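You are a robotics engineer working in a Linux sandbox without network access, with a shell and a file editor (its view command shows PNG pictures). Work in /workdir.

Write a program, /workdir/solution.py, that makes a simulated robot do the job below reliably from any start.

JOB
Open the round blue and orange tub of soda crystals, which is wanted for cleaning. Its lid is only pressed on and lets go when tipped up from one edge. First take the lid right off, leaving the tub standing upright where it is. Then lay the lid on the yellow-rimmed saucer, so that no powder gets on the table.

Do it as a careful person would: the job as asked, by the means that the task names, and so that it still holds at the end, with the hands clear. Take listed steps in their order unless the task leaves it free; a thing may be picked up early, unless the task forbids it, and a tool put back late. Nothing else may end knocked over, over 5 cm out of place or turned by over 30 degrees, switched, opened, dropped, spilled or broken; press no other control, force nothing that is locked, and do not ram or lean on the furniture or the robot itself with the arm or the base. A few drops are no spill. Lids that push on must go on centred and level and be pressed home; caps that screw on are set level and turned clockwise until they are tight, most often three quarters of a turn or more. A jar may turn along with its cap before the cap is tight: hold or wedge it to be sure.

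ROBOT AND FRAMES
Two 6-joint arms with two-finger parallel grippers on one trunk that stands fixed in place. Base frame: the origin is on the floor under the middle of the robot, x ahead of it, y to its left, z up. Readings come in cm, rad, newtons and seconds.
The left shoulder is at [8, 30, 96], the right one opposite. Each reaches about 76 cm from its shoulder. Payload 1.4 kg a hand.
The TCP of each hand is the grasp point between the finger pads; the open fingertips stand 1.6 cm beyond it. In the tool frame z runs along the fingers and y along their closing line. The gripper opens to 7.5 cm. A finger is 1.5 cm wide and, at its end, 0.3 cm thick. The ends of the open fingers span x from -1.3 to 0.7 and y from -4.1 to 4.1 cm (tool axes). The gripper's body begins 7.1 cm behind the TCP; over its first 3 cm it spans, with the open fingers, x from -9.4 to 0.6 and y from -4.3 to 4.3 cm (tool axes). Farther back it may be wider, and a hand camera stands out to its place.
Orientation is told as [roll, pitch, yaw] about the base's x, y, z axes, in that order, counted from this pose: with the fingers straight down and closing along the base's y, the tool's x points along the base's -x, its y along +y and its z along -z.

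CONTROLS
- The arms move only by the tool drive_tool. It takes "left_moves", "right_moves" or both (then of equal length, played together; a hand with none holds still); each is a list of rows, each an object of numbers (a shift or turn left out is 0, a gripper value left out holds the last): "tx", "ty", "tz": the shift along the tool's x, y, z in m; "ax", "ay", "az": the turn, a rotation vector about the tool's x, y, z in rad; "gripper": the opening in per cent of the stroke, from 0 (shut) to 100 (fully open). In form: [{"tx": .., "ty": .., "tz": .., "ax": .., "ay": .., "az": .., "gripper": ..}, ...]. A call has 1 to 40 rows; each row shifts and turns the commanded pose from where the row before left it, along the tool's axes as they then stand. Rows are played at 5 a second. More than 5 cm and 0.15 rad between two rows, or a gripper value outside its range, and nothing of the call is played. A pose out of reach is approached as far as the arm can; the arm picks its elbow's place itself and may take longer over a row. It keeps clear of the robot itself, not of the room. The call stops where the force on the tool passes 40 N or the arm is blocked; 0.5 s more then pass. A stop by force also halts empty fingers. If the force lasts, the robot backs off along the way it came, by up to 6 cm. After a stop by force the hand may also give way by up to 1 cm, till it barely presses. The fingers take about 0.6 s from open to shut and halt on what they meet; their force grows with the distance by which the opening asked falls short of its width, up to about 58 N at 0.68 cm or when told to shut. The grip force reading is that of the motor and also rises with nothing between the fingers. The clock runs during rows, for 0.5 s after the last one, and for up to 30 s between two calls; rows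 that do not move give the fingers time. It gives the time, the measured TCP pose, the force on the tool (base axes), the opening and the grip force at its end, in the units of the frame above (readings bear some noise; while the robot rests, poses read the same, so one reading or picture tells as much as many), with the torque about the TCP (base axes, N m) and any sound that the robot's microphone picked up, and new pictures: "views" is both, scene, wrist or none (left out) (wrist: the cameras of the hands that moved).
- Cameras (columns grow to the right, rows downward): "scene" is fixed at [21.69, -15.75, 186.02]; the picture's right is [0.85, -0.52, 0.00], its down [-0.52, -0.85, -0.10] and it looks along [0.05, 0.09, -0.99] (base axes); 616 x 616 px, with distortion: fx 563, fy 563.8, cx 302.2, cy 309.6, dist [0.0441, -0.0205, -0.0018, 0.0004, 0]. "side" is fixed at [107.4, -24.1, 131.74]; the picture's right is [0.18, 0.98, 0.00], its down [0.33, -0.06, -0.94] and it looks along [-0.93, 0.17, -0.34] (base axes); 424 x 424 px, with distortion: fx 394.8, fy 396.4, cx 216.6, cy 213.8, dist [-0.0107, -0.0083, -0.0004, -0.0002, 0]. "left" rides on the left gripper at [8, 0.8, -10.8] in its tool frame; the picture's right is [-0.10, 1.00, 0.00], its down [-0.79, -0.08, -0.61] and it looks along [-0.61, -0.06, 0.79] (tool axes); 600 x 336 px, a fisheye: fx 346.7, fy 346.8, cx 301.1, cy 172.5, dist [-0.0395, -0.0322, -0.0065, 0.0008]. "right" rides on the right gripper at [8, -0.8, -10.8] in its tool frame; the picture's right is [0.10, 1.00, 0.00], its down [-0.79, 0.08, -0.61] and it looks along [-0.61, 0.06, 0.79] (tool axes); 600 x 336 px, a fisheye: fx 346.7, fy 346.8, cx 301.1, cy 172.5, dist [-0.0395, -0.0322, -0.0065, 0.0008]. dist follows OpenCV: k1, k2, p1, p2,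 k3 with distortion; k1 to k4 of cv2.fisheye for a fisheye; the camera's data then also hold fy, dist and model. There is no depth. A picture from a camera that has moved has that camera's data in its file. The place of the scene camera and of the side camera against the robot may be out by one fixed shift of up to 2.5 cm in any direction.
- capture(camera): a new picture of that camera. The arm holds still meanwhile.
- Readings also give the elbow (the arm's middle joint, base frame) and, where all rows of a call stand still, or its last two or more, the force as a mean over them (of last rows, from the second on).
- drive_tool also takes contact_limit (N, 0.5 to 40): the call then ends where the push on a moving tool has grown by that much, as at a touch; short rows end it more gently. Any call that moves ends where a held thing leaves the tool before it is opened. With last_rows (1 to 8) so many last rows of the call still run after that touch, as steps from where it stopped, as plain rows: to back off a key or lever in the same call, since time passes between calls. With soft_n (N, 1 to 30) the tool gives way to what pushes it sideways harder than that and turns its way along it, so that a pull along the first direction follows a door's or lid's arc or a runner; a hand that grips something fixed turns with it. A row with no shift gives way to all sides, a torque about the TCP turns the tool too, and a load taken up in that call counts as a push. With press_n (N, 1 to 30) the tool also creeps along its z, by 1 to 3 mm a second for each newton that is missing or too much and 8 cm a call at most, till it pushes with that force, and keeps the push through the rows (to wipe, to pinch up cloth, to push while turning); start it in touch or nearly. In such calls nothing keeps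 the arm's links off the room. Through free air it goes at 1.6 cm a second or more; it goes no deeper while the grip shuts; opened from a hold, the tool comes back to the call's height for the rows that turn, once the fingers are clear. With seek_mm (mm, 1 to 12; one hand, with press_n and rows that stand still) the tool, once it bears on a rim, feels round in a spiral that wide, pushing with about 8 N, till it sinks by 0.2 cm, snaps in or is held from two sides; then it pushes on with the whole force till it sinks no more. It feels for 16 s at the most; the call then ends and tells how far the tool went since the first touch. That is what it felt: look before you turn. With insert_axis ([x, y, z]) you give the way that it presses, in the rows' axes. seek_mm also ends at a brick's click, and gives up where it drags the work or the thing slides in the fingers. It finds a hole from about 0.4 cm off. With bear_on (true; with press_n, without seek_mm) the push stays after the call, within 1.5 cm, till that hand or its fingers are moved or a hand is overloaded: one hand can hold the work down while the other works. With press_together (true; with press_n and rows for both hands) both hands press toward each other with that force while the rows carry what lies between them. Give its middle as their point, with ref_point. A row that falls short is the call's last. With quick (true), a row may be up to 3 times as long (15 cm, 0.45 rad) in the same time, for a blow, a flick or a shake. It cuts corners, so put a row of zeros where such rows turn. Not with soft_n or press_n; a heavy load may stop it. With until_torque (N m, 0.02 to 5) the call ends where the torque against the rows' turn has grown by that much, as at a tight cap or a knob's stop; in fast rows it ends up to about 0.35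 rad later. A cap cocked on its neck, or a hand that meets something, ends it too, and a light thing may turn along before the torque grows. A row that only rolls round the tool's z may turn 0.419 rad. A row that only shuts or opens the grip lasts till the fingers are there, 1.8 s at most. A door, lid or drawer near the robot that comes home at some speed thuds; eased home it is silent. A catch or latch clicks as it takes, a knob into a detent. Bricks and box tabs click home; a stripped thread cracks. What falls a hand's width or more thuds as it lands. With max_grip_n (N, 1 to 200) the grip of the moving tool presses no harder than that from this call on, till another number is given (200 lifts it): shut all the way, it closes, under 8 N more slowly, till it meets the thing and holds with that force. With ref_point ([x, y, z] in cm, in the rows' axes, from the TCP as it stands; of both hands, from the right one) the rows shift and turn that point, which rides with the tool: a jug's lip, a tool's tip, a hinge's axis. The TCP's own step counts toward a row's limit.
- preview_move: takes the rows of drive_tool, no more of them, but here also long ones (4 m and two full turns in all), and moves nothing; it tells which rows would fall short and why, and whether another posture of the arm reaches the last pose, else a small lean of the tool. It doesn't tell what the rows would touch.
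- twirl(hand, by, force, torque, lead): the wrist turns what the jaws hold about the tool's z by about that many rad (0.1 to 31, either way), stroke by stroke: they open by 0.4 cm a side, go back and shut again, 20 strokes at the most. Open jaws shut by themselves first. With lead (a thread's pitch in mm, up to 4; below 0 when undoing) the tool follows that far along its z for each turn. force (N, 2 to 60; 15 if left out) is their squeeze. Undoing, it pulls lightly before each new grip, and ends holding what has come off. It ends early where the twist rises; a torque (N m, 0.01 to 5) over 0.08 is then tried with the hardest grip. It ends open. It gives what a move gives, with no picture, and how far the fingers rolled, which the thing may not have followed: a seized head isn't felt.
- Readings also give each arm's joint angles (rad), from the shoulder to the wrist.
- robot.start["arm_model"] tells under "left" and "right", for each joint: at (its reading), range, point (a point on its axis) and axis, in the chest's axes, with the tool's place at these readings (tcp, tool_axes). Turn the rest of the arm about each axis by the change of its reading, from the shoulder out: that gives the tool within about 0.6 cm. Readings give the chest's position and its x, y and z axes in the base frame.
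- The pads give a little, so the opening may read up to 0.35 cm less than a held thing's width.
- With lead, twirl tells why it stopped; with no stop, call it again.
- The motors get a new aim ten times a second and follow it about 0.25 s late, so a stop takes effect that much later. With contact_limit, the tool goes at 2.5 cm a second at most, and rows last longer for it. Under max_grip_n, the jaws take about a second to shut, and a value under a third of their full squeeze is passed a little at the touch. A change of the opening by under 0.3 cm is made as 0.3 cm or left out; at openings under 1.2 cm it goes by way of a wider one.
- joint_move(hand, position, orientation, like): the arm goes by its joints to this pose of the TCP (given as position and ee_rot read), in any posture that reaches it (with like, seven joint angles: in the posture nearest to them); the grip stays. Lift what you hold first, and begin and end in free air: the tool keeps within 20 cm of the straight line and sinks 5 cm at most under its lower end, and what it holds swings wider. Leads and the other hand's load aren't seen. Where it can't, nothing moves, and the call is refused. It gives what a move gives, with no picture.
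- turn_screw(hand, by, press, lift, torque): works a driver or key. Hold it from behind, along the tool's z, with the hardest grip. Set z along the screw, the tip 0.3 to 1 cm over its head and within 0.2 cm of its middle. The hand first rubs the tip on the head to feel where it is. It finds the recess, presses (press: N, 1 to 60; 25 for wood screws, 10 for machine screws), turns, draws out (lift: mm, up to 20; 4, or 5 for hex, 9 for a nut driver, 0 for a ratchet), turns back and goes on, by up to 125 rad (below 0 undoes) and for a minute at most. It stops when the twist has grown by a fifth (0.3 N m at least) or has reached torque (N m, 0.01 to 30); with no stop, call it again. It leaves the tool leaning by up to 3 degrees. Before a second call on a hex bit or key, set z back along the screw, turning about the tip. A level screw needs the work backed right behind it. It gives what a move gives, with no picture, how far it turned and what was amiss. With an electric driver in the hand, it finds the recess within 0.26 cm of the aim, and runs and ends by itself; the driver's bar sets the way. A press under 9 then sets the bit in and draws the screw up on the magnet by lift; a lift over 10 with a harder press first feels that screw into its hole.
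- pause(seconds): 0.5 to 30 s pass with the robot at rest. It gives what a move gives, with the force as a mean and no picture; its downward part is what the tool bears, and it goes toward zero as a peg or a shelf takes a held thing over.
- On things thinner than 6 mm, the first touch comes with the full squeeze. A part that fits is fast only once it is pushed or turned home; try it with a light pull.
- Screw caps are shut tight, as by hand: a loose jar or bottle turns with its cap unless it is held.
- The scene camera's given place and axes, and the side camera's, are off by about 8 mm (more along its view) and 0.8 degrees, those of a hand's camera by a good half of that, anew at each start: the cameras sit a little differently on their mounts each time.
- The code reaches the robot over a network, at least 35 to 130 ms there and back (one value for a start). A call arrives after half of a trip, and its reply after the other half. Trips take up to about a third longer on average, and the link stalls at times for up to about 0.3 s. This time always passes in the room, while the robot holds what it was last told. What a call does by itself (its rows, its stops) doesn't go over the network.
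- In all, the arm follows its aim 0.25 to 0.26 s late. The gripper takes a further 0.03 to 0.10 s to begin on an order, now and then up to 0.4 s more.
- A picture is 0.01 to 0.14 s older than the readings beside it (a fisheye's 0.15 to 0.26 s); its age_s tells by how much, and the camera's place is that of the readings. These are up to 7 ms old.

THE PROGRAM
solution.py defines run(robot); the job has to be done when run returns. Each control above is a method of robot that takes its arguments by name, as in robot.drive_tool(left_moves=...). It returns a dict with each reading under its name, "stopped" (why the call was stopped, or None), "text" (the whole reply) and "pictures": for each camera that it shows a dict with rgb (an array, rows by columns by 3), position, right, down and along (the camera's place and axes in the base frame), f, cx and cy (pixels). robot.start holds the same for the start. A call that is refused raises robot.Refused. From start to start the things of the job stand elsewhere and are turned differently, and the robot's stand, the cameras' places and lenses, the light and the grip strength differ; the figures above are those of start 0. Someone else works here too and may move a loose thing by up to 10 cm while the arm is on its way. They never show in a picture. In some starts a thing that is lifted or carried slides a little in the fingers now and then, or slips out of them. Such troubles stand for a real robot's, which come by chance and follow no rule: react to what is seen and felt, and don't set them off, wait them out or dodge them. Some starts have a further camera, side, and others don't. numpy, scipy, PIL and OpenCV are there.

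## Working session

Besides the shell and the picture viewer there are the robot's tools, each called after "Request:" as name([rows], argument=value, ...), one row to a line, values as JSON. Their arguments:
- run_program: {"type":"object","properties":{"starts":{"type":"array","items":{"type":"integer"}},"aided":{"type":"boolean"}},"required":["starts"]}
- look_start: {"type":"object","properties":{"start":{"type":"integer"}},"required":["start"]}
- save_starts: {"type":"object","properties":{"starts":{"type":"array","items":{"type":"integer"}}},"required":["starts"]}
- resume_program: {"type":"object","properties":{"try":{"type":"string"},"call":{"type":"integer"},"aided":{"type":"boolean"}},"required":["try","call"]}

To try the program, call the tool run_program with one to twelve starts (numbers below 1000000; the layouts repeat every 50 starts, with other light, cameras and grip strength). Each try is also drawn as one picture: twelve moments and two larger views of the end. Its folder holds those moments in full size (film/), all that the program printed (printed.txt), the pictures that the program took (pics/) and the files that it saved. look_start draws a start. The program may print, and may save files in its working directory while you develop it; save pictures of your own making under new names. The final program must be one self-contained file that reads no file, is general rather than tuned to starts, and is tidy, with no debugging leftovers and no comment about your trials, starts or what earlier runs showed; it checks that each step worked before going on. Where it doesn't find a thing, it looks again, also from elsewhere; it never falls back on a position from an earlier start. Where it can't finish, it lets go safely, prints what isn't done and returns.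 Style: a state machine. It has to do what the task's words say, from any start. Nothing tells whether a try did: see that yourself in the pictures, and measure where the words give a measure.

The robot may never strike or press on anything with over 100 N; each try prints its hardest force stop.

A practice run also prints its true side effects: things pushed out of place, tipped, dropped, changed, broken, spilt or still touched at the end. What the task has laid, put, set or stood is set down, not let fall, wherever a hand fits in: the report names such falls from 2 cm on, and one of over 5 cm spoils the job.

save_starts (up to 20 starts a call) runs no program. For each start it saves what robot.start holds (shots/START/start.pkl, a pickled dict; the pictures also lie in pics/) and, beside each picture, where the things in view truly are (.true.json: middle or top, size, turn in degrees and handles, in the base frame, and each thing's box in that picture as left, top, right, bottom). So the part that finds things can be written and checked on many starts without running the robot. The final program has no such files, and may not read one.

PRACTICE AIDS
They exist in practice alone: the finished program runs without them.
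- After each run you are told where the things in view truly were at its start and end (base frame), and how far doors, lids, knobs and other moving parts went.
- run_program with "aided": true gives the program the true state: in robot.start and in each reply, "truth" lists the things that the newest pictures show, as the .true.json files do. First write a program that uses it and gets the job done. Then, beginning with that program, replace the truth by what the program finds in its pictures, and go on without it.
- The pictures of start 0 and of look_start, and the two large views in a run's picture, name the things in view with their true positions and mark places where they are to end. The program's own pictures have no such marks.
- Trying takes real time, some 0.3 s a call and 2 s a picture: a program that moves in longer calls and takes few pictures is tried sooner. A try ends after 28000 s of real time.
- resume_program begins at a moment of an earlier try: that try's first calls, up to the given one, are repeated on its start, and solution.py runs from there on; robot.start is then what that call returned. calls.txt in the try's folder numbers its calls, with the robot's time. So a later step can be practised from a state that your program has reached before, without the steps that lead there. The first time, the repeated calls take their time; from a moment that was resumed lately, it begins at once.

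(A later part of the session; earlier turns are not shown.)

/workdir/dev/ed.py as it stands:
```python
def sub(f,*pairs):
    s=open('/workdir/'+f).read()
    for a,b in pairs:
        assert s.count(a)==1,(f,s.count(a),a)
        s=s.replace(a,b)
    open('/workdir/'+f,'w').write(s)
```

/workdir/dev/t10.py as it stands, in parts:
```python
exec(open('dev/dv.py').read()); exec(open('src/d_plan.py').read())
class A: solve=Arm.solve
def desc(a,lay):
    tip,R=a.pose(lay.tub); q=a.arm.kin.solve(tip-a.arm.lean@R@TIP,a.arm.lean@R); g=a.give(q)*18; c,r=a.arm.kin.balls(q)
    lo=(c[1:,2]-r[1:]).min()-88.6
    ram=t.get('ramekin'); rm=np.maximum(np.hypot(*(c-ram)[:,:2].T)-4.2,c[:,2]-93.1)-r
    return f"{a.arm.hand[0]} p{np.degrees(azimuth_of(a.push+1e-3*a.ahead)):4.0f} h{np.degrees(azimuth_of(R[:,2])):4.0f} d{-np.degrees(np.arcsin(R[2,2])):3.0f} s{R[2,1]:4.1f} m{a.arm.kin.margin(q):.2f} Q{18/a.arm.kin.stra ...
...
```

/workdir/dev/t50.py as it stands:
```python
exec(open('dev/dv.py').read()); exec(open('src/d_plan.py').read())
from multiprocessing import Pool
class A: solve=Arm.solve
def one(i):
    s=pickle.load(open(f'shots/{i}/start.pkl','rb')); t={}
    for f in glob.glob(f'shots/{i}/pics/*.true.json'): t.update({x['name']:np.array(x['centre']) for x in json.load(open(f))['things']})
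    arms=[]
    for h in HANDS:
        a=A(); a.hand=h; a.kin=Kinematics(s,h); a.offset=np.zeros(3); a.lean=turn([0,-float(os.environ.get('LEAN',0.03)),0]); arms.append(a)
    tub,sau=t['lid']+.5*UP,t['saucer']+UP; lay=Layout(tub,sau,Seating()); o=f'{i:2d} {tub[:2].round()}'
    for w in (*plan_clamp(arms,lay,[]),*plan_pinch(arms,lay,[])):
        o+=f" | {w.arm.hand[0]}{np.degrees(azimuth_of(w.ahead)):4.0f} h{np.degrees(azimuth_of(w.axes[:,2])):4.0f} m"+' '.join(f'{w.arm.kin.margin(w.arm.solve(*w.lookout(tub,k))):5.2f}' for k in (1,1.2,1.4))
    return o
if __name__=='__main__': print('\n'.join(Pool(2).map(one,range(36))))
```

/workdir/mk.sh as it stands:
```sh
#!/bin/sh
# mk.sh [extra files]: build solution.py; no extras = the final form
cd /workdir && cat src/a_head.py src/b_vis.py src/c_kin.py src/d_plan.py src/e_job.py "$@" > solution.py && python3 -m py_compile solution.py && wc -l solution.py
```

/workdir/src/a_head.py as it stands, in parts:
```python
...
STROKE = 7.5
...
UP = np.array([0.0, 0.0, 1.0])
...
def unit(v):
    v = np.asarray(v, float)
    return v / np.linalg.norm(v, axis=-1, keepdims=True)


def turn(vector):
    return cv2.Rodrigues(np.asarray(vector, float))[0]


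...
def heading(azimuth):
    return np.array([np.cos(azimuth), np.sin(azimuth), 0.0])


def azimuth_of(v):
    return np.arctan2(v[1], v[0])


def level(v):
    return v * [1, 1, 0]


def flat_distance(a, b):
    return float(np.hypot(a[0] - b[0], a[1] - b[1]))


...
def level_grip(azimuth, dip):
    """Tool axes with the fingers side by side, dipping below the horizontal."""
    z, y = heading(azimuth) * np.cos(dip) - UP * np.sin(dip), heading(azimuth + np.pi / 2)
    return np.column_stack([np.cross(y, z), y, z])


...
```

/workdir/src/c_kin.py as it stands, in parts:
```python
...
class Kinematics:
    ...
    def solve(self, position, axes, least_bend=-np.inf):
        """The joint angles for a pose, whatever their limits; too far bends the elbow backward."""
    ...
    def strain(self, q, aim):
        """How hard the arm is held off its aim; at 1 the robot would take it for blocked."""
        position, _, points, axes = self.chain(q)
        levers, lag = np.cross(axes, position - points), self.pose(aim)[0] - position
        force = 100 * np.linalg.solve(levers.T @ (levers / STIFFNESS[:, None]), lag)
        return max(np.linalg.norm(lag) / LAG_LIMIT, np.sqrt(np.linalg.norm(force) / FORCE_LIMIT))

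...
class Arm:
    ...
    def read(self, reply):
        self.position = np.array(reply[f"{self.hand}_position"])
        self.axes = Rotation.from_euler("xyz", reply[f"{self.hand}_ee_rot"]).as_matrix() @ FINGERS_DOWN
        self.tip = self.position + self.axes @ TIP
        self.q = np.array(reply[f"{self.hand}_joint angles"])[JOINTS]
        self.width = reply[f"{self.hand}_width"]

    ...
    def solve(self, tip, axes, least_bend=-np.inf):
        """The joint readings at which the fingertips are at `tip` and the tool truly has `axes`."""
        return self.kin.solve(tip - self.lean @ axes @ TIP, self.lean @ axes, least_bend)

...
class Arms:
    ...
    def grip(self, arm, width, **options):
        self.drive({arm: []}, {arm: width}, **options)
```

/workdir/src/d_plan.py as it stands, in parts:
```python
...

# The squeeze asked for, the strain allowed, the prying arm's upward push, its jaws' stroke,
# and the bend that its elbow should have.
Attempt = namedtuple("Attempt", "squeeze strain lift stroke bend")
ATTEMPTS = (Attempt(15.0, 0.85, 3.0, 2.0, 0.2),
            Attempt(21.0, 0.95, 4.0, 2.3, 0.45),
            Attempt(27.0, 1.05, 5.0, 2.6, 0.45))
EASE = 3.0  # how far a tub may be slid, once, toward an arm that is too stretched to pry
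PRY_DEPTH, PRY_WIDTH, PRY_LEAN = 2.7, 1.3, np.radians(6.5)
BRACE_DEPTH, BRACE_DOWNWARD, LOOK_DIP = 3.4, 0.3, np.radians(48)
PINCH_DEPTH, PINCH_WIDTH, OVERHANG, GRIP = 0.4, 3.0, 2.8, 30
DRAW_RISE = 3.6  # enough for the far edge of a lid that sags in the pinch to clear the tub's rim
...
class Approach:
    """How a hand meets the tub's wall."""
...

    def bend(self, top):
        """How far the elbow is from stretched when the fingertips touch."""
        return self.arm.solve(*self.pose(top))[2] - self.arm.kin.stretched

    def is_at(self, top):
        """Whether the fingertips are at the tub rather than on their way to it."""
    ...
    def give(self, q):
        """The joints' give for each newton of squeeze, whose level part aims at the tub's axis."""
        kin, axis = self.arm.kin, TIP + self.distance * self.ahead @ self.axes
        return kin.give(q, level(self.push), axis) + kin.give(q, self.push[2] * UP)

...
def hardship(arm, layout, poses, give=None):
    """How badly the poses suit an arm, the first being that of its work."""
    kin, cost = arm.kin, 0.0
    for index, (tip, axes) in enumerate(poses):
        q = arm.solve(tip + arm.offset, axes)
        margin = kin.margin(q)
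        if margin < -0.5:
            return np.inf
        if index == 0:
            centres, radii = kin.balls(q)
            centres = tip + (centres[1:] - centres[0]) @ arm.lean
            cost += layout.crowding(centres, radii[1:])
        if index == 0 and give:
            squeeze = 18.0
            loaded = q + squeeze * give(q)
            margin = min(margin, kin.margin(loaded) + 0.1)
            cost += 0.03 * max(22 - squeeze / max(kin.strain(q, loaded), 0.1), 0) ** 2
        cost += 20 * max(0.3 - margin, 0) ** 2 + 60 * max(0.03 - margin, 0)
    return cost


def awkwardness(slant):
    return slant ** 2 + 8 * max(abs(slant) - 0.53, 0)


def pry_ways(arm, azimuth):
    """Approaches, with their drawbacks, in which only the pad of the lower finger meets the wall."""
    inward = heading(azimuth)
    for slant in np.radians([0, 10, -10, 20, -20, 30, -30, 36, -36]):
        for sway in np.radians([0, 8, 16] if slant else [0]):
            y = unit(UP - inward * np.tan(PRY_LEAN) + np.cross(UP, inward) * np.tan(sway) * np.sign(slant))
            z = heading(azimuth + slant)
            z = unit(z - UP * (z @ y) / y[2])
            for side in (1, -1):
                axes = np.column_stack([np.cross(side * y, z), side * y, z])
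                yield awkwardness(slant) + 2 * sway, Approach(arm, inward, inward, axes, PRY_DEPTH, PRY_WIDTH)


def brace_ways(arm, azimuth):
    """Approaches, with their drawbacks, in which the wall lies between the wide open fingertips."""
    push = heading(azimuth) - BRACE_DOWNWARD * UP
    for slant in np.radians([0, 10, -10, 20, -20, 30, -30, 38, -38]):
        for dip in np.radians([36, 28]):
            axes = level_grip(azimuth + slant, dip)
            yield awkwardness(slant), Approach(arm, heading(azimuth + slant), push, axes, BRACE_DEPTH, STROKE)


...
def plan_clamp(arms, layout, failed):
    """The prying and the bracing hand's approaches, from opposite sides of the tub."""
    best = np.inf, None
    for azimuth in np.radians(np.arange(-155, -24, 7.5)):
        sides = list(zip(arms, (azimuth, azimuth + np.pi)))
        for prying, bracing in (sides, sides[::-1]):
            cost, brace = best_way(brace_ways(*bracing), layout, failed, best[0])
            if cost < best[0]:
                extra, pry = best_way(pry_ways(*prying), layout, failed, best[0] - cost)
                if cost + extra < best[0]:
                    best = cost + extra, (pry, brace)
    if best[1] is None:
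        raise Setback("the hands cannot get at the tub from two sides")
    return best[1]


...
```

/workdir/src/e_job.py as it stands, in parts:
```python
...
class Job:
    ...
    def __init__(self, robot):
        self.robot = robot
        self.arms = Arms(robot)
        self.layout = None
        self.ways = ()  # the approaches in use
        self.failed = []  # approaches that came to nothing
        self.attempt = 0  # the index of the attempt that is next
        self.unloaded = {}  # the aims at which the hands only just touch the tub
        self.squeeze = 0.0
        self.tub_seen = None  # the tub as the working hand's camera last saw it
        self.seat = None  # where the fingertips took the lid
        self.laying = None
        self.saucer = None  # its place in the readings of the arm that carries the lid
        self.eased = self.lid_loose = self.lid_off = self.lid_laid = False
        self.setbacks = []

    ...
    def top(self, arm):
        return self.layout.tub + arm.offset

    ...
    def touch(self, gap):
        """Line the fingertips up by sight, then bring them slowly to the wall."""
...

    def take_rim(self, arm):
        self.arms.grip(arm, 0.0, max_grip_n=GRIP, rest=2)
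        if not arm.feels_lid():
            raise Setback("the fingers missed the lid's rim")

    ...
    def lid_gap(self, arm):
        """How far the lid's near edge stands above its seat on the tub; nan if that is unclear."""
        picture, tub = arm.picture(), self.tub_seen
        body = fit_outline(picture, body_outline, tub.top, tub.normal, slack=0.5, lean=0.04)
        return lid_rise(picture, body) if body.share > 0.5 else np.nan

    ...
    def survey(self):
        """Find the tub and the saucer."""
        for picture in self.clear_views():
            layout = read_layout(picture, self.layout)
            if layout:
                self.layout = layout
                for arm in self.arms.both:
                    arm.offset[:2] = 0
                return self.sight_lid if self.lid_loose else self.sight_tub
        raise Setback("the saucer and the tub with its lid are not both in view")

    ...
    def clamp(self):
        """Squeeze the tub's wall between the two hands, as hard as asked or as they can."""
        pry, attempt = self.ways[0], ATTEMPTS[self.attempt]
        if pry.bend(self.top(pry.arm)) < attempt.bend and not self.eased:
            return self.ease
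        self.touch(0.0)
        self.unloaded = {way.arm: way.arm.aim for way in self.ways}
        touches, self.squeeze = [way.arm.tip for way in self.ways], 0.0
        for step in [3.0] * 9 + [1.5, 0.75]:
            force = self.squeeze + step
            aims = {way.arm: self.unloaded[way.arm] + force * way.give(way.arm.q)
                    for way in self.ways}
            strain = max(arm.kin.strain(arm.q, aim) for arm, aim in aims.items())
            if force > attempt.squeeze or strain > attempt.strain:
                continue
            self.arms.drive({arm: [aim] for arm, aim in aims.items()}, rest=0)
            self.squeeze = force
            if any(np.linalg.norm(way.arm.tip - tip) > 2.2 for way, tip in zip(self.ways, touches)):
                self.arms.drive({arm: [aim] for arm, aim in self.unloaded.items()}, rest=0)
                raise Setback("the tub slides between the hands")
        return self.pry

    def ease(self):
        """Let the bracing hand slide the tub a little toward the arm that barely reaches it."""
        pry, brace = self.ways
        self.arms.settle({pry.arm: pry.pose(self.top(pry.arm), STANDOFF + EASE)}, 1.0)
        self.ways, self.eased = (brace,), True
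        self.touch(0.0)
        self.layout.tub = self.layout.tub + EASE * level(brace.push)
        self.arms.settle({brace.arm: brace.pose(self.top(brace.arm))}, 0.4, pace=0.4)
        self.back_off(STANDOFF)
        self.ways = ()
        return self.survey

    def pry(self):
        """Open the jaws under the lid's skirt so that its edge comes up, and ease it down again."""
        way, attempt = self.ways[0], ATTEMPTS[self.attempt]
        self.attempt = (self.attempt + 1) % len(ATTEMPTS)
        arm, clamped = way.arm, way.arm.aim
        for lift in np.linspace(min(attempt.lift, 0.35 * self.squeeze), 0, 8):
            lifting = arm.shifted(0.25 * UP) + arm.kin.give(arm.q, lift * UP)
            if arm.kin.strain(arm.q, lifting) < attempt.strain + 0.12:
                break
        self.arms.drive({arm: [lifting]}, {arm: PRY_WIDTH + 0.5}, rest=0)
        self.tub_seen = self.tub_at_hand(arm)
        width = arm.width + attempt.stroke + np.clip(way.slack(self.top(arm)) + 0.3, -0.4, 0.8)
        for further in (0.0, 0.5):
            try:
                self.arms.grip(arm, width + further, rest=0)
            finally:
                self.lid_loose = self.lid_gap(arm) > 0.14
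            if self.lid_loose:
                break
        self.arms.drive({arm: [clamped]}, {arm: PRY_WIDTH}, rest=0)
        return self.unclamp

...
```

```bash
cd /workdir && grep -n -A16 "def lookout" runs/041_start3/solution.py; grep -n -A14 "def lookout" runs/040_start3/solution.py; cat dev/t56.py | head -30; LEAN=0.03 python3 dev/t50.py
```

```text
800:    def lookout(self, top, scale):
801-        """A pose above the things from which the hand's camera has the tub in view."""
802-        x, y, z = self.axes.T
803-        if abs(y[2]) > 0.5:
804-            place, axes = 9.5 * UP - 10.5 * unit(level(z)) + 2 * unit(level(x)), self.axes
805-        else:
806-            place, axes = 7.5 * UP - 11.7 * self.ahead, turn(0.2 * y) @ self.axes
807-        easier = np.sign(np.cross(z, top - self.arm.kin.point[0])[2]) * UP
808-        for swing in np.arange(0, 0.5, 0.08):
809-            pose = top + scale * turn(swing * easier) @ place, turn(swing * easier) @ axes
810-            if self.arm.kin.margin(self.arm.solve(*pose)) > 0.15:
811-                break
812-        return pose
813-
814-    def give(self, q):
815-        """The joints' give for each newton of squeeze, whose level part aims at the tub's axis."""
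816-        kin, axis = self.arm.kin, TIP + self.distance * self.ahead @ self.axes
764:    def lookout(self, top):
765-        """A pose above the things from which the hand's camera has the tub in view."""
766-        x, y, z = self.axes.T
767-        place = 5 * UP - 13 * self.ahead
768-        if abs(y[2]) > 0.5:
769-            place = 9.5 * UP - 10.5 * unit(level(z)) + 2 * unit(level(x))
770-        easier = np.sign(np.cross(z, top - self.arm.kin.point[0])[2]) * UP
771-        for swing in np.arange(0, 0.5, 0.08):
772-            pose = top + turn(swing * easier) @ place, turn(swing * easier) @ self.axes
773-            if self.arm.kin.margin(self.arm.solve(*pose)) > 0.15:
774-                break
775-        return pose
776-
777-    def give(self, q):
778-        """The joints' give for each newton of squeeze, whose level part aims at the tub's axis."""
exec(open('/workdir/dev/dv.py').read())
from multiprocessing import Pool
import collections
# refit the stored search fits: old and new shares of right and wrong fits
def one(d):
    F=[f for f in pickle.load(open(d+'/fits.pkl','rb')) if f['outline'] in('outline','saucer_outline') and not f['kw']]
    G=collections.defaultdict(list); out=[]
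    for f in F: G[f['n']].append(f)
    for n,fs in G.items():
        p=unpack(fs[0]['pic']); b=max(fs,key=lambda f:f['fit'][2]*f['fit'][3])
        for f in fs:
            o=Seating(*f['seat']).outline if f['seat'] else saucer_outline
            x=fit_outline(p,o,f['top'],f['normal']); out.append((d[5:],n,f['outline'][:3],np.linalg.norm(x.top-b['fit'][0]),x.found,f['fit'][3],x.share))
    return out
if __name__=='__main__':
    R=sum(Pool(4).map(one,sorted(glob.glob('runs/04[01]*'))),[])
    for k in ('out','sau'):
        A=np.array([r[3:] for r in R if r[2]==k]); ok=A[:,0]<0.8; bad=(A[:,0]>1.5)&(A[:,1]>30)
        for c in (2,3): print(k,'right',ok.sum(),np.percentile(A[ok,c],[0,2,5,10,50]),'wrong',bad.sum(),np.sort(A[bad,c])[-6:])
    print([(r[0],r[1],r[4],round(r[6],2)) for r in R if r[3]<0.8 and r[6]<0.65][:40])
    print('WRONG',[(r[0],r[1],round(r[3],1),r[4],round(float(r[6]),2)) for r in R if r[3]>1.5 and r[4]>30 and r[6]>0.6])
 0 [43. -1.] | l-102 h -72 m 0.24  0.17  0.21 | r  78 h  78 m 0.31  0.20  0.18 | r  60 h  60 m 0.41  0.36  0.31
 1 [ 48. -18.] | l -95 h -65 m 0.66  0.66  0.66 | r  75 h  75 m 0.16  0.22  0.18 | r  45 h  45 m 0.17  0.20  0.24
 2 [ 68. -23.] | l -88 h -68 m 0.55  0.57  0.55 | r  54 h  54 m 0.26  0.30  0.31 | l -68 h -68 m 0.44  0.44  0.44
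 3 [ 69. -21.] | l -88 h -68 m 0.54  0.54  0.52 | r  54 h  54 m 0.27  0.19  0.22 | l -68 h -68 m 0.44  0.43  0.43
 4 [ 36. -20.] | l-110 h -80 m 0.61  0.58  0.54 | r  70 h  70 m 0.17  0.07 -0.12 | l -90 h -90 m 0.35  0.32  0.28
 5 [ 46. -22.] | l-102 h -92 m 0.27  0.23  0.19 | r  68 h  68 m 0.20  0.15  0.17 | l -82 h -82 m 0.42  0.40  0.37
 6 [68. 13.] | r  92 h  63 m 0.56  0.54  0.51 | l -58 h -58 m 0.23  0.30  0.18 | r   7 h   7 m 0.49  0.50  0.49
 7 [ 51. -11.] | l -95 h -65 m 0.59  0.56  0.53 | r  85 h  85 m 0.20  0.20  0.19 | r  53 h  52 m 0.33  0.26  0.19
 8 [ 52. -18.] | l -88 h -68 m 0.55  0.59  0.58 | r  72 h  72 m 0.20  0.19  0.17 | r  38 h  38 m 0.40  0.35  0.29
 9 [ 53. -12.] | l-102 h -82 m 0.24  0.20  0.15 | r  78 h  78 m 0.21  0.22  0.22 | l -75 h -75 m 0.35  0.32  0.28
10 [ 61. -14.] | l -88 h -78 m 0.33  0.30  0.26 | r  72 h  72 m 0.20  0.27  0.18 | l -75 h -75 m 0.34  0.32  0.29
11 [65. -3.] | l -95 h -65 m 0.27  0.27  0.26 | r  65 h  65 m 0.19  0.27  0.16 | l -68 h -68 m 0.29  0.26  0.23
12 [ 50. -17.] | l -95 h -65 m 0.66  0.66  0.64 | r  75 h  75 m 0.19  0.17  0.22 | r  45 h  45 m 0.23  0.17  0.20
13 [ 52. -13.] | l -80 h -50 m 0.65  0.65  0.65 | r  80 h  80 m 0.15  0.16  0.15 | r  -7 h  -7 m 0.30  0.25  0.20
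14 [60. -5.] | l -88 h -68 m 0.38  0.34  0.30 | r  72 h  72 m 0.20  0.19  0.26 | r  -7 h  -7 m 0.38  0.34  0.29
15 [ 52. -14.] | l -95 h -75 m 0.45  0.41  0.37 | r  75 h  75 m 0.24  0.23  0.21 | r  53 h  52 m 0.23  0.16  0.19
16 [ 51. -14.] | l-102 h -82 m 0.29  0.24  0.20 | r  78 h  78 m 0.21  0.20  0.18 | l -75 h -75 m 0.39  0.36  0.33
17 [61. -7.] | l -95 h -65 m 0.32  0.31  0.29 | r  75 h  75 m 0.32  0.32  0.25 | r -15 h -15 m 0.28  0.23  0.18
18 [54. -5.] | l -88 h -58 m 0.60  0.57  0.53 | r  82 h  82 m 0.20  0.24  0.25 | l -68 h -68 m 0.34  0.31  0.27
19 [60. -8.] | l -88 h -68 m 0.44  0.41  0.37 | r  72 h  72 m 0.17  0.28  0.20 | l -68 h -68 m 0.39  0.37  0.34
20 [ 55. -17.] | l -95 h -85 m 0.27  0.23  0.19 | r  75 h  75 m 0.25  0.26  0.25 | l -75 h -75 m 0.42  0.39  0.37
21 [ 72. -11.] | l -95 h -65 m 0.47  0.44  0.41 | r  55 h  55 m-0.19 -0.07  0.02 | r -23 h -23 m 0.32  0.29  0.25
22 [ 46. -11.] | l-110 h -80 m 0.33  0.28  0.22 | r  70 h  70 m 0.19  0.16  0.21 | l -75 h -75 m 0.38  0.34  0.30
23 [56. -9.] | l -88 h -68 m 0.48  0.45  0.41 | r  82 h  82 m 0.20  0.23  0.25 | r  38 h  38 m 0.52  0.52  0.52
24 [ 38. -17.] | l-118 h -88 m 0.38  0.33  0.28 | r  63 h  63 m 0.17  0.21  0.18 | l -82 h -82 m 0.42  0.39  0.35
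25 [60. -7.] | l -80 h -50 m 0.54  0.58  0.58 | r  70 h  70 m 0.30  0.25  0.16 | l -68 h -68 m 0.37  0.34  0.31
26 [ 63. -20.] | l -88 h -78 m 0.41  0.38  0.35 | r  63 h  63 m 0.32  0.24  0.15 | r -23 h -23 m 0.32  0.28  0.24
27 [ 54. -11.] | l -88 h -58 m 0.66  0.67  0.65 | r  82 h  82 m 0.20  0.22  0.22 | l -75 h -75 m 0.33  0.30  0.26
28 [ 44. -16.] | l-118 h -88 m 0.28  0.23  0.18 | r  63 h  63 m 0.21  0.16  0.17 | l -82 h -82 m 0.34  0.30  0.26
29 [ 58. -20.] | l -88 h -78 m 0.45  0.42  0.39 | r  72 h  72 m 0.16  0.19  0.20 | l -82 h -82 m 0.35  0.32  0.29
30 [ 38. -20.] | l-110 h -80 m 0.58  0.54  0.51 | r  70 h  70 m 0.17  0.14 -0.03 | l -90 h -90 m 0.32  0.29  0.25
31 [ 66. -12.] | l -88 h -78 m 0.28  0.24  0.21 | r  63 h  63 m 0.23  0.28  0.31 | r -15 h -15 m 0.38  0.35  0.32
32 [ 54. -13.] | l -88 h -58 m 0.39  0.39  0.38 | r  82 h  82 m 0.17  0.18  0.18 | l -75 h -75 m 0.36  0.33  0.30
33 [ 40. -12.] | l-110 h -80 m 0.40  0.35  0.29 | r  70 h  70 m 0.17  0.19  0.19 | l -82 h -82 m 0.29  0.25  0.20
34 [50.  5.] | l -88 h -58 m 0.39  0.32  0.26 | r  92 h  92 m 0.18  0.23  0.26 | l -53 h -52 m 0.42  0.38  0.33
35 [ 39. -16.] | l-118 h -88 m 0.35  0.30  0.25 | r  63 h  63 m 0.21  0.20  0.17 | l -82 h -82 m 0.40  0.36  0.33
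```

```bash
cd /workdir && rm -rf src_v6 && cp -r src src_v6 && python3 - <<'E'
exec(open('/workdir/dev/ed.py').read())
sub('src/d_plan.py',
('''# The squeeze asked for, the strain allowed, the prying arm's upward push, its jaws' stroke,
# and the bend that its elbow should have.
Attempt = namedtuple("Attempt", "squeeze strain lift stroke bend")
ATTEMPTS = (Attempt(15.0, 0.85, 3.0, 2.0, 0.2),
            Attempt(21.0, 0.95, 4.0, 2.3, 0.45),
            Attempt(27.0, 1.05, 5.0, 2.6, 0.45))
EASE = 3.0  # how far a tub may be slid, once, toward an arm that is too stretched to pry
''','''# The squeeze asked for, the strain allowed, the prying arm's upward push and its jaws' stroke.
Attempt = namedtuple("Attempt", "squeeze strain lift stroke")
ATTEMPTS = (Attempt(15.0, 0.85, 3.0, 2.0),
            Attempt(21.0, 0.95, 4.0, 2.3),
            Attempt(27.0, 1.05, 5.0, 2.6))
USUAL_SQUEEZE, AMPLE_SQUEEZE = 18.0, 22.0
'''),
('''BRACE_DEPTH, BRACE_DOWNWARD, LOOK_DIP = 3.4, 0.3, np.radians(48)
''','''BRACE_DOWNWARD = 0.3
BRACES = ((36, 3.4, 0.0), (28, 3.0, 0.0), (20, 2.7, 0.2))  # dip in degrees, depth, drawback
BRACE_LOOKOUTS = ((48, 7.5, 11.7), (40, 6.5, 12.3), (32, 5.5, 12.8))  # dip in degrees, up, back
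'''),
('''    def bend(self, top):
        """How far the elbow is from stretched when the fingertips touch."""
        return self.arm.solve(*self.pose(top))[2] - self.arm.kin.stretched

''',''),
('''            place, axes = 9.5 * UP - 10.5 * unit(level(z)) + 2 * unit(level(x)), self.axes
        else:
            place, axes = 7.5 * UP - 11.7 * self.ahead, level_grip(azimuth_of(z), LOOK_DIP)
        easier = np.sign(np.cross(z, top - self.arm.kin.point[0])[2]) * UP
        for swing in np.arange(0, 0.5, 0.08):
            pose = top + scale * turn(swing * easier) @ place, turn(swing * easier) @ axes
            if self.arm.kin.margin(self.arm.solve(*pose)) > 0.15:
                break
        return pose
''','''            views = [(9.5 * UP - 10.5 * unit(level(z)) + 2 * unit(level(x)), self.axes)]
        else:
            views = [(up * UP - back * self.ahead, level_grip(azimuth_of(z), np.radians(dip)))
                     for dip, up, back in BRACE_LOOKOUTS]
        easier = np.sign(np.cross(z, top - self.arm.kin.point[0])[2]) * UP
        swings = [turn(angle * easier) for angle in np.arange(0, 0.6, 0.08)]
        poses = [(top + size * swing @ place, swing @ axes)
                 for size in (scale, 1.0) for place, axes in views for swing in swings]
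        return max(poses, key=lambda pose: min(self.arm.kin.margin(self.arm.solve(*pose)), 0.15))
'''),
('''            squeeze = 18.0
            loaded = q + squeeze * give(q)
            margin = min(margin, kin.margin(loaded) + 0.1)
            cost += 0.03 * max(22 - squeeze / max(kin.strain(q, loaded), 0.1), 0) ** 2
''','''            loaded = q + USUAL_SQUEEZE * give(q)
            margin = min(margin, kin.margin(loaded) + 0.1)
            most = USUAL_SQUEEZE / max(kin.strain(q, loaded), 0.1)
            cost += 0.03 * max(AMPLE_SQUEEZE - most, 0) ** 2
'''),
('''    for slant in np.radians([0, 10, -10, 20, -20, 30, -30, 38, -38]):
        for dip in np.radians([36, 28]):
            axes = level_grip(azimuth + slant, dip)
            yield awkwardness(slant), Approach(arm, heading(azimuth + slant), push, axes, BRACE_DEPTH, STROKE)
''','''    for slant in np.radians([0, 10, -10, 20, -20, 30, -30, 38, -38, 43, -43]):
        for dip, depth, drawback in BRACES:
            ahead, axes = heading(azimuth + slant), level_grip(azimuth + slant, np.radians(dip))
            yield drawback + awkwardness(slant, 3), Approach(arm, ahead, push, axes, depth, STROKE)
'''),
('''def awkwardness(slant):
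    return slant ** 2 + 8 * max(abs(slant) - 0.53, 0)
''','''def awkwardness(slant, weight):
    return slant ** 2 + weight * max(abs(slant) - 0.53, 0)
'''),
('awkwardness(slant) + 2 * sway','awkwardness(slant, 8) + 2 * sway'),
('np.arange(-155, -24, 7.5)','np.arange(-155, -24, 5)'),
)
sub('src/e_job.py',
('''        pry, attempt = self.ways[0], ATTEMPTS[self.attempt]
        if pry.bend(self.top(pry.arm)) < attempt.bend and not self.eased:
            return self.ease
''','''        attempt = ATTEMPTS[self.attempt]
'''),
('self.eased = self.lid_loose','self.lid_loose'),
)
s=open('src/e_job.py').read(); a=s.index('    def ease(self)'); b=s.index('    def pry(self)'); open('src/e_job.py','w').write(s[:a]+s[b:])
E
sed -i 's/^def desc/np.seterr(all="ignore")\ndef desc/' dev/t10.py
for l in 0.03 0 0.1; do LEAN=$l python3 dev/t10.py 2 3 21 6 31 26; done
```

```text
 2 [ 68. -23.] l p -80 h -70 d -5 s 1.0 m0.08 Q17 c3.1 lo2.9 ram123 | r p 100 h  57 d 36 s 0.0 m0.11 Q17 c1.7 lo5.2 ram132 | l h -68 d  2 s 1.0 m0.32 lay10 c0.2 2s
 3 [ 69. -21.] l p -80 h -70 d -5 s 1.0 m0.09 Q18 c2.9 lo2.8 ram121 | r p 100 h  57 d 28 s 0.0 m0.33 Q16 c2.3 lo3.5 ram130 | l h -68 d  2 s 1.0 m0.34 lay-40 c0.2 2s
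21 [ 72. -11.] l p -95 h -65 d -2 s 1.0 m0.24 Q13 c2.3 lo3.5 ram 31 | r p  85 h  55 d 28 s 0.0 m0.14 Q16 c1.6 lo3.5 ram 16 | r h -23 d  2 s 1.0 m0.41 lay50 c0.2 2s
 6 [68. 13.] r p  85 h  65 d -6 s-1.0 m0.56 Q17 c0.9 lo1.8 ram124 | l p -95 h -57 d 36 s 0.0 m0.33 Q16 c0.9 lo5.2 ram130 | r h   7 d  2 s-1.0 m0.48 lay20 c0.2 2s
31 [ 66. -12.] l p -90 h -80 d -4 s 1.0 m0.30 Q18 c0.8 lo2.9 ram 28 | r p  90 h  60 d 36 s 0.0 m0.37 Q18 c0.5 lo5.3 ram  7 | r h -15 d  2 s-1.0 m0.43 lay60 c0.2 2s
26 [ 63. -20.] l p -85 h -75 d -4 s 1.0 m0.51 Q19 c0.3 lo2.8 ram 17 | r p  95 h  65 d 36 s 0.0 m0.41 Q19 c0.2 lo5.3 ram  7 | r h -23 d  2 s-1.0 m0.38 lay10 c0.2 2s
 2 [ 68. -23.] l p -80 h -70 d -5 s 1.0 m0.09 Q17 c3.1 lo3.0 ram123 | r p 100 h  57 d 28 s 0.0 m0.33 Q17 c2.0 lo3.8 ram132 | r h -30 d  2 s 1.0 m0.43 lay20 c0.2 1s
 3 [ 69. -21.] l p -80 h -70 d -5 s 1.0 m0.09 Q18 c2.8 lo3.0 ram121 | r p 100 h  57 d 28 s 0.0 m0.23 Q16 c2.3 lo3.8 ram130 | l h -68 d  2 s 1.0 m0.33 lay-40 c0.2 1s
21 [ 72. -11.] l p -95 h -65 d -2 s 1.0 m0.24 Q13 c2.2 lo3.6 ram 31 | r p  85 h  55 d 20 s 0.0 m0.43 Q16 c1.5 lo2.0 ram 15 | r h -23 d  2 s 1.0 m0.41 lay50 c0.2 1s
 6 [68. 13.] r p  85 h  65 d -6 s-1.0 m0.56 Q17 c1.0 lo2.3 ram124 | l p -95 h -57 d 36 s 0.0 m0.22 Q16 c1.0 lo5.5 ram129 | r h   7 d  2 s-1.0 m0.47 lay20 c0.2 2s
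31 [ 66. -12.] l p -90 h -80 d -4 s 1.0 m0.30 Q18 c0.9 lo2.7 ram 28 | r p  90 h  60 d 36 s 0.0 m0.27 Q18 c0.5 lo5.5 ram  7 | r h -15 d  2 s-1.0 m0.43 lay60 c0.2 1s
26 [ 63. -20.] l p -85 h -75 d -4 s 1.0 m0.51 Q19 c0.3 lo2.7 ram 17 | r p  95 h  65 d 36 s 0.0 m0.30 Q20 c0.2 lo5.5 ram  7 | r h -23 d  2 s-1.0 m0.38 lay10 c0.2 1s
 2 [ 68. -23.] l p -80 h -70 d -5 s 1.0 m0.06 Q18 c3.0 lo1.9 ram123 | r p 100 h  57 d 36 s 0.0 m0.36 Q16 c1.0 lo4.7 ram132 | l h -68 d  2 s 1.0 m0.33 lay10 c0.2 2s
 3 [ 69. -21.] l p -75 h -65 d -5 s 1.0 m0.22 Q19 c1.9 lo1.8 ram123 | r p 105 h  62 d 28 s 0.0 m0.22 Q16 c2.4 lo3.1 ram130 | l h -68 d  2 s 1.0 m0.35 lay-40 c0.2 2s
21 [ 72. -11.] l p -95 h -65 d -2 s 1.0 m0.23 Q13 c2.3 lo3.2 ram 31 | r p  85 h  55 d 28 s 0.0 m0.36 Q16 c1.2 lo2.9 ram 16 | l h -52 d  2 s-1.0 m0.37 lay-70 c0.2 1s
 6 [68. 13.] r p  85 h  65 d -6 s-1.0 m0.54 Q17 c0.9 lo0.7 ram124 | l p -95 h -65 d 36 s 0.0 m0.15 Q17 c1.3 lo4.9 ram130 | r h  -7 d  2 s 1.0 m0.37 lay50 c0.2 2s
31 [ 66. -12.] l p -85 h -75 d -4 s 1.0 m0.39 Q19 c0.4 lo2.9 ram 28 | r p  95 h  65 d 36 s 0.0 m0.34 Q17 c0.7 lo4.9 ram  6 | r h -15 d  2 s-1.0 m0.43 lay30 c0.2 2s
26 [ 63. -20.] l p -80 h -70 d -4 s 1.0 m0.59 Q21 c0.1 lo2.8 ram 17 | r p 100 h  70 d 36 s 0.0 m0.33 Q19 c0.2 lo5.0 ram  7 | r h -23 d  2 s-1.0 m0.37 lay10 c0.2 2s
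```

```bash
cd /workdir && python3 - <<'E'
exec(open('/workdir/dev/ed.py').read())
sub('src/e_job.py',
('''            if layout:
                self.layout = layout
                for arm in self.arms.both:
                    arm.offset[:2] = 0
''','''            if layout:
                if self.layout and flat_distance(layout.tub, self.layout.tub) > 3.0:
                    for arm in self.arms.both:
                        arm.offset[:2] = 0
                self.layout = layout
'''),
('''        attempt = ATTEMPTS[self.attempt]
''','''        attempt = self.next_attempt()
'''),
('''        way, attempt = self.ways[0], ATTEMPTS[self.attempt]
''','''        way, attempt = self.ways[0], self.next_attempt()
'''),
('''            try:
                self.arms.grip(arm, width + further, rest=0)
            finally:
                self.lid_loose = self.lid_gap(arm) > 0.14
''','''            self.lid_loose = True  # if the stroke is cut short, a pull at the lid has to tell
            self.arms.grip(arm, width + further, rest=0)
            self.lid_loose = self.lid_gap(arm) > 0.14
'''),
('''    def take_rim(self, arm):''','''    def next_attempt(self):
        """The attempt that is next, made gentler for each time that an arm was stopped."""
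        attempt, stops = ATTEMPTS[self.attempt], sum("blocked" in s for s in self.setbacks)
        return attempt._replace(strain=attempt.strain * 0.85 ** stops)

    def take_rim(self, arm):'''),
)
E
./mk.sh dev/dbg.py; LEAN=0.03 python3 dev/t50.py | awk '{print}' | cut -c1-130
```

```text
1462 solution.py
 0 [43. -1.] | l-100 h -70 m 0.31  0.23  0.16 | r  80 h  80 m 0.26  0.24  0.22 | r  60 h  60 m 0.41  0.36  0.31
 1 [ 48. -18.] | l -95 h -65 m 0.66  0.66  0.66 | r  75 h  75 m 0.16  0.22  0.18 | r  45 h  45 m 0.17  0.20  0.24
 2 [ 68. -23.] | l -80 h -70 m 0.46  0.53  0.51 | r  57 h  57 m 0.17  0.20  0.20 | l -68 h -68 m 0.44  0.44  0.44
 3 [ 69. -21.] | l -80 h -70 m 0.44  0.50  0.47 | r  57 h  57 m 0.20  0.26  0.30 | l -68 h -68 m 0.44  0.43  0.43
 4 [ 36. -20.] | l-105 h -75 m 0.69  0.67  0.64 | r  75 h  75 m 0.17  0.17  0.17 | l -90 h -90 m 0.35  0.32  0.28
 5 [ 46. -22.] | l-100 h -90 m 0.32  0.28  0.24 | r  70 h  70 m 0.15  0.19  0.21 | l -82 h -82 m 0.42  0.40  0.37
 6 [68. 13.] | r  85 h  65 m 0.52  0.49  0.46 | l -57 h -57 m 0.24  0.16  0.20 | r   7 h   7 m 0.49  0.50  0.49
 7 [ 51. -11.] | l -95 h -65 m 0.59  0.56  0.53 | r  85 h  85 m 0.20  0.20  0.19 | r  53 h  52 m 0.33  0.26  0.19
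 8 [ 52. -18.] | l -85 h -65 m 0.67  0.65  0.63 | r  75 h  75 m 0.25  0.24  0.22 | r  38 h  38 m 0.40  0.35  0.29
 9 [ 53. -12.] | l-100 h -80 m 0.29  0.25  0.21 | r  80 h  80 m 0.27  0.16  0.16 | l -75 h -75 m 0.35  0.32  0.28
10 [ 61. -14.] | l -90 h -80 m 0.28  0.25  0.21 | r  70 h  70 m 0.29  0.21  0.25 | l -75 h -75 m 0.34  0.32  0.29
11 [65. -3.] | l-100 h -70 m 0.24  0.21  0.18 | r  60 h  60 m 0.20  0.28  0.18 | l -68 h -68 m 0.29  0.26  0.23
12 [ 50. -17.] | l -90 h -60 m 0.65  0.66  0.66 | r  80 h  80 m 0.18  0.16  0.22 | r  45 h  45 m 0.23  0.17  0.20
13 [ 52. -13.] | l -75 h -45 m 0.64  0.65  0.65 | r  85 h  85 m 0.26  0.25  0.24 | r  -7 h  -7 m 0.30  0.25  0.20
14 [60. -5.] | l -85 h -55 m 0.62  0.59  0.56 | r  75 h  75 m 0.29  0.27  0.19 | r  -7 h  -7 m 0.38  0.34  0.29
15 [ 52. -14.] | l -90 h -70 m 0.54  0.51  0.48 | r  80 h  80 m 0.23  0.22  0.21 | r  53 h  52 m 0.23  0.16  0.19
16 [ 51. -14.] | l-100 h -80 m 0.34  0.30  0.25 | r  80 h  80 m 0.25  0.24  0.22 | l -75 h -75 m 0.39  0.36  0.33
17 [61. -7.] | l -95 h -65 m 0.32  0.31  0.29 | r  75 h  75 m 0.32  0.32  0.25 | r -15 h -15 m 0.28  0.23  0.18
18 [54. -5.] | l -80 h -60 m 0.55  0.51  0.47 | r  90 h  90 m 0.25  0.15  0.18 | l -68 h -68 m 0.34  0.31  0.27
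19 [60. -8.] | l -85 h -65 m 0.49  0.46  0.43 | r  75 h  75 m 0.27  0.21  0.26 | l -68 h -68 m 0.39  0.37  0.34
20 [ 55. -17.] | l -95 h -85 m 0.27  0.23  0.19 | r  75 h  75 m 0.25  0.26  0.25 | l -75 h -75 m 0.42  0.39  0.37
21 [ 72. -11.] | l -95 h -65 m 0.47  0.44  0.41 | r  55 h  55 m 0.28  0.21  0.29 | r -23 h -23 m 0.32  0.29  0.25
22 [ 46. -11.] | l-110 h -80 m 0.33  0.28  0.22 | r  70 h  70 m 0.19  0.16  0.21 | l -75 h -75 m 0.38  0.34  0.30
23 [56. -9.] | l -90 h -60 m 0.62  0.59  0.56 | r  80 h  80 m 0.27  0.18  0.20 | r  38 h  38 m 0.52  0.52  0.52
24 [ 38. -17.] | l -75 h -95 m 0.18  0.23  0.18 | r  85 h  85 m 0.17  0.17  0.17 | l -82 h -82 m 0.42  0.39  0.35
25 [60. -7.] | l -85 h -55 m 0.64  0.62  0.60 | r  75 h  75 m 0.28  0.23  0.28 | l -68 h -68 m 0.37  0.34  0.31
26 [ 63. -20.] | l -85 h -75 m 0.46  0.43  0.40 | r  65 h  65 m 0.25  0.16  0.22 | r -23 h -23 m 0.32  0.28  0.24
27 [ 54. -11.] | l -85 h -55 m 0.66  0.66  0.66 | r  85 h  85 m 0.26  0.15  0.16 | l -75 h -75 m 0.33  0.30  0.26
28 [ 44. -16.] | l-115 h -85 m 0.34  0.29  0.24 | r  65 h  65 m 0.16  0.19  0.21 | l -82 h -82 m 0.34  0.30  0.26
29 [ 58. -20.] | l -80 h -60 m 0.55  0.56  0.56 | r  70 h  70 m 0.24  0.25  0.26 | l -82 h -82 m 0.35  0.32  0.29
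30 [ 38. -20.] | l-115 h -85 m 0.48  0.44  0.39 | r  65 h  65 m 0.18  0.21  0.18 | l -90 h -90 m 0.32  0.29  0.25
31 [ 66. -12.] | l -90 h -80 m 0.23  0.19  0.16 | r  60 h  60 m 0.16  0.20  0.22 | r -15 h -15 m 0.38  0.35  0.32
32 [ 54. -13.] | l -80 h -60 m 0.39  0.39  0.38 | r  80 h  80 m 0.24  0.24  0.24 | l -75 h -75 m 0.36  0.33  0.30
33 [ 40. -12.] | l-120 h -90 m 0.18  0.23  0.17 | r  60 h  60 m 0.33  0.20  0.20 | l -82 h -82 m 0.29  0.25  0.20
34 [50.  5.] | l -90 h -60 m 0.33  0.26  0.19 | r  90 h  90 m 0.26  0.17  0.21 | l -53 h -52 m 0.42  0.38  0.33
35 [ 39. -16.] | l-120 h -90 m 0.29  0.24  0.19 | r  60 h  60 m 0.18  0.17  0.21 | l -82 h -82 m 0.40  0.36  0.33
```

```bash
cd /workdir && ./mk.sh dev/dbg.py && grep -c "ease" solution.py; ls runs | tail -3
```

```text
1462 solution.py
4
042_start52
042_start53
042_start56
```

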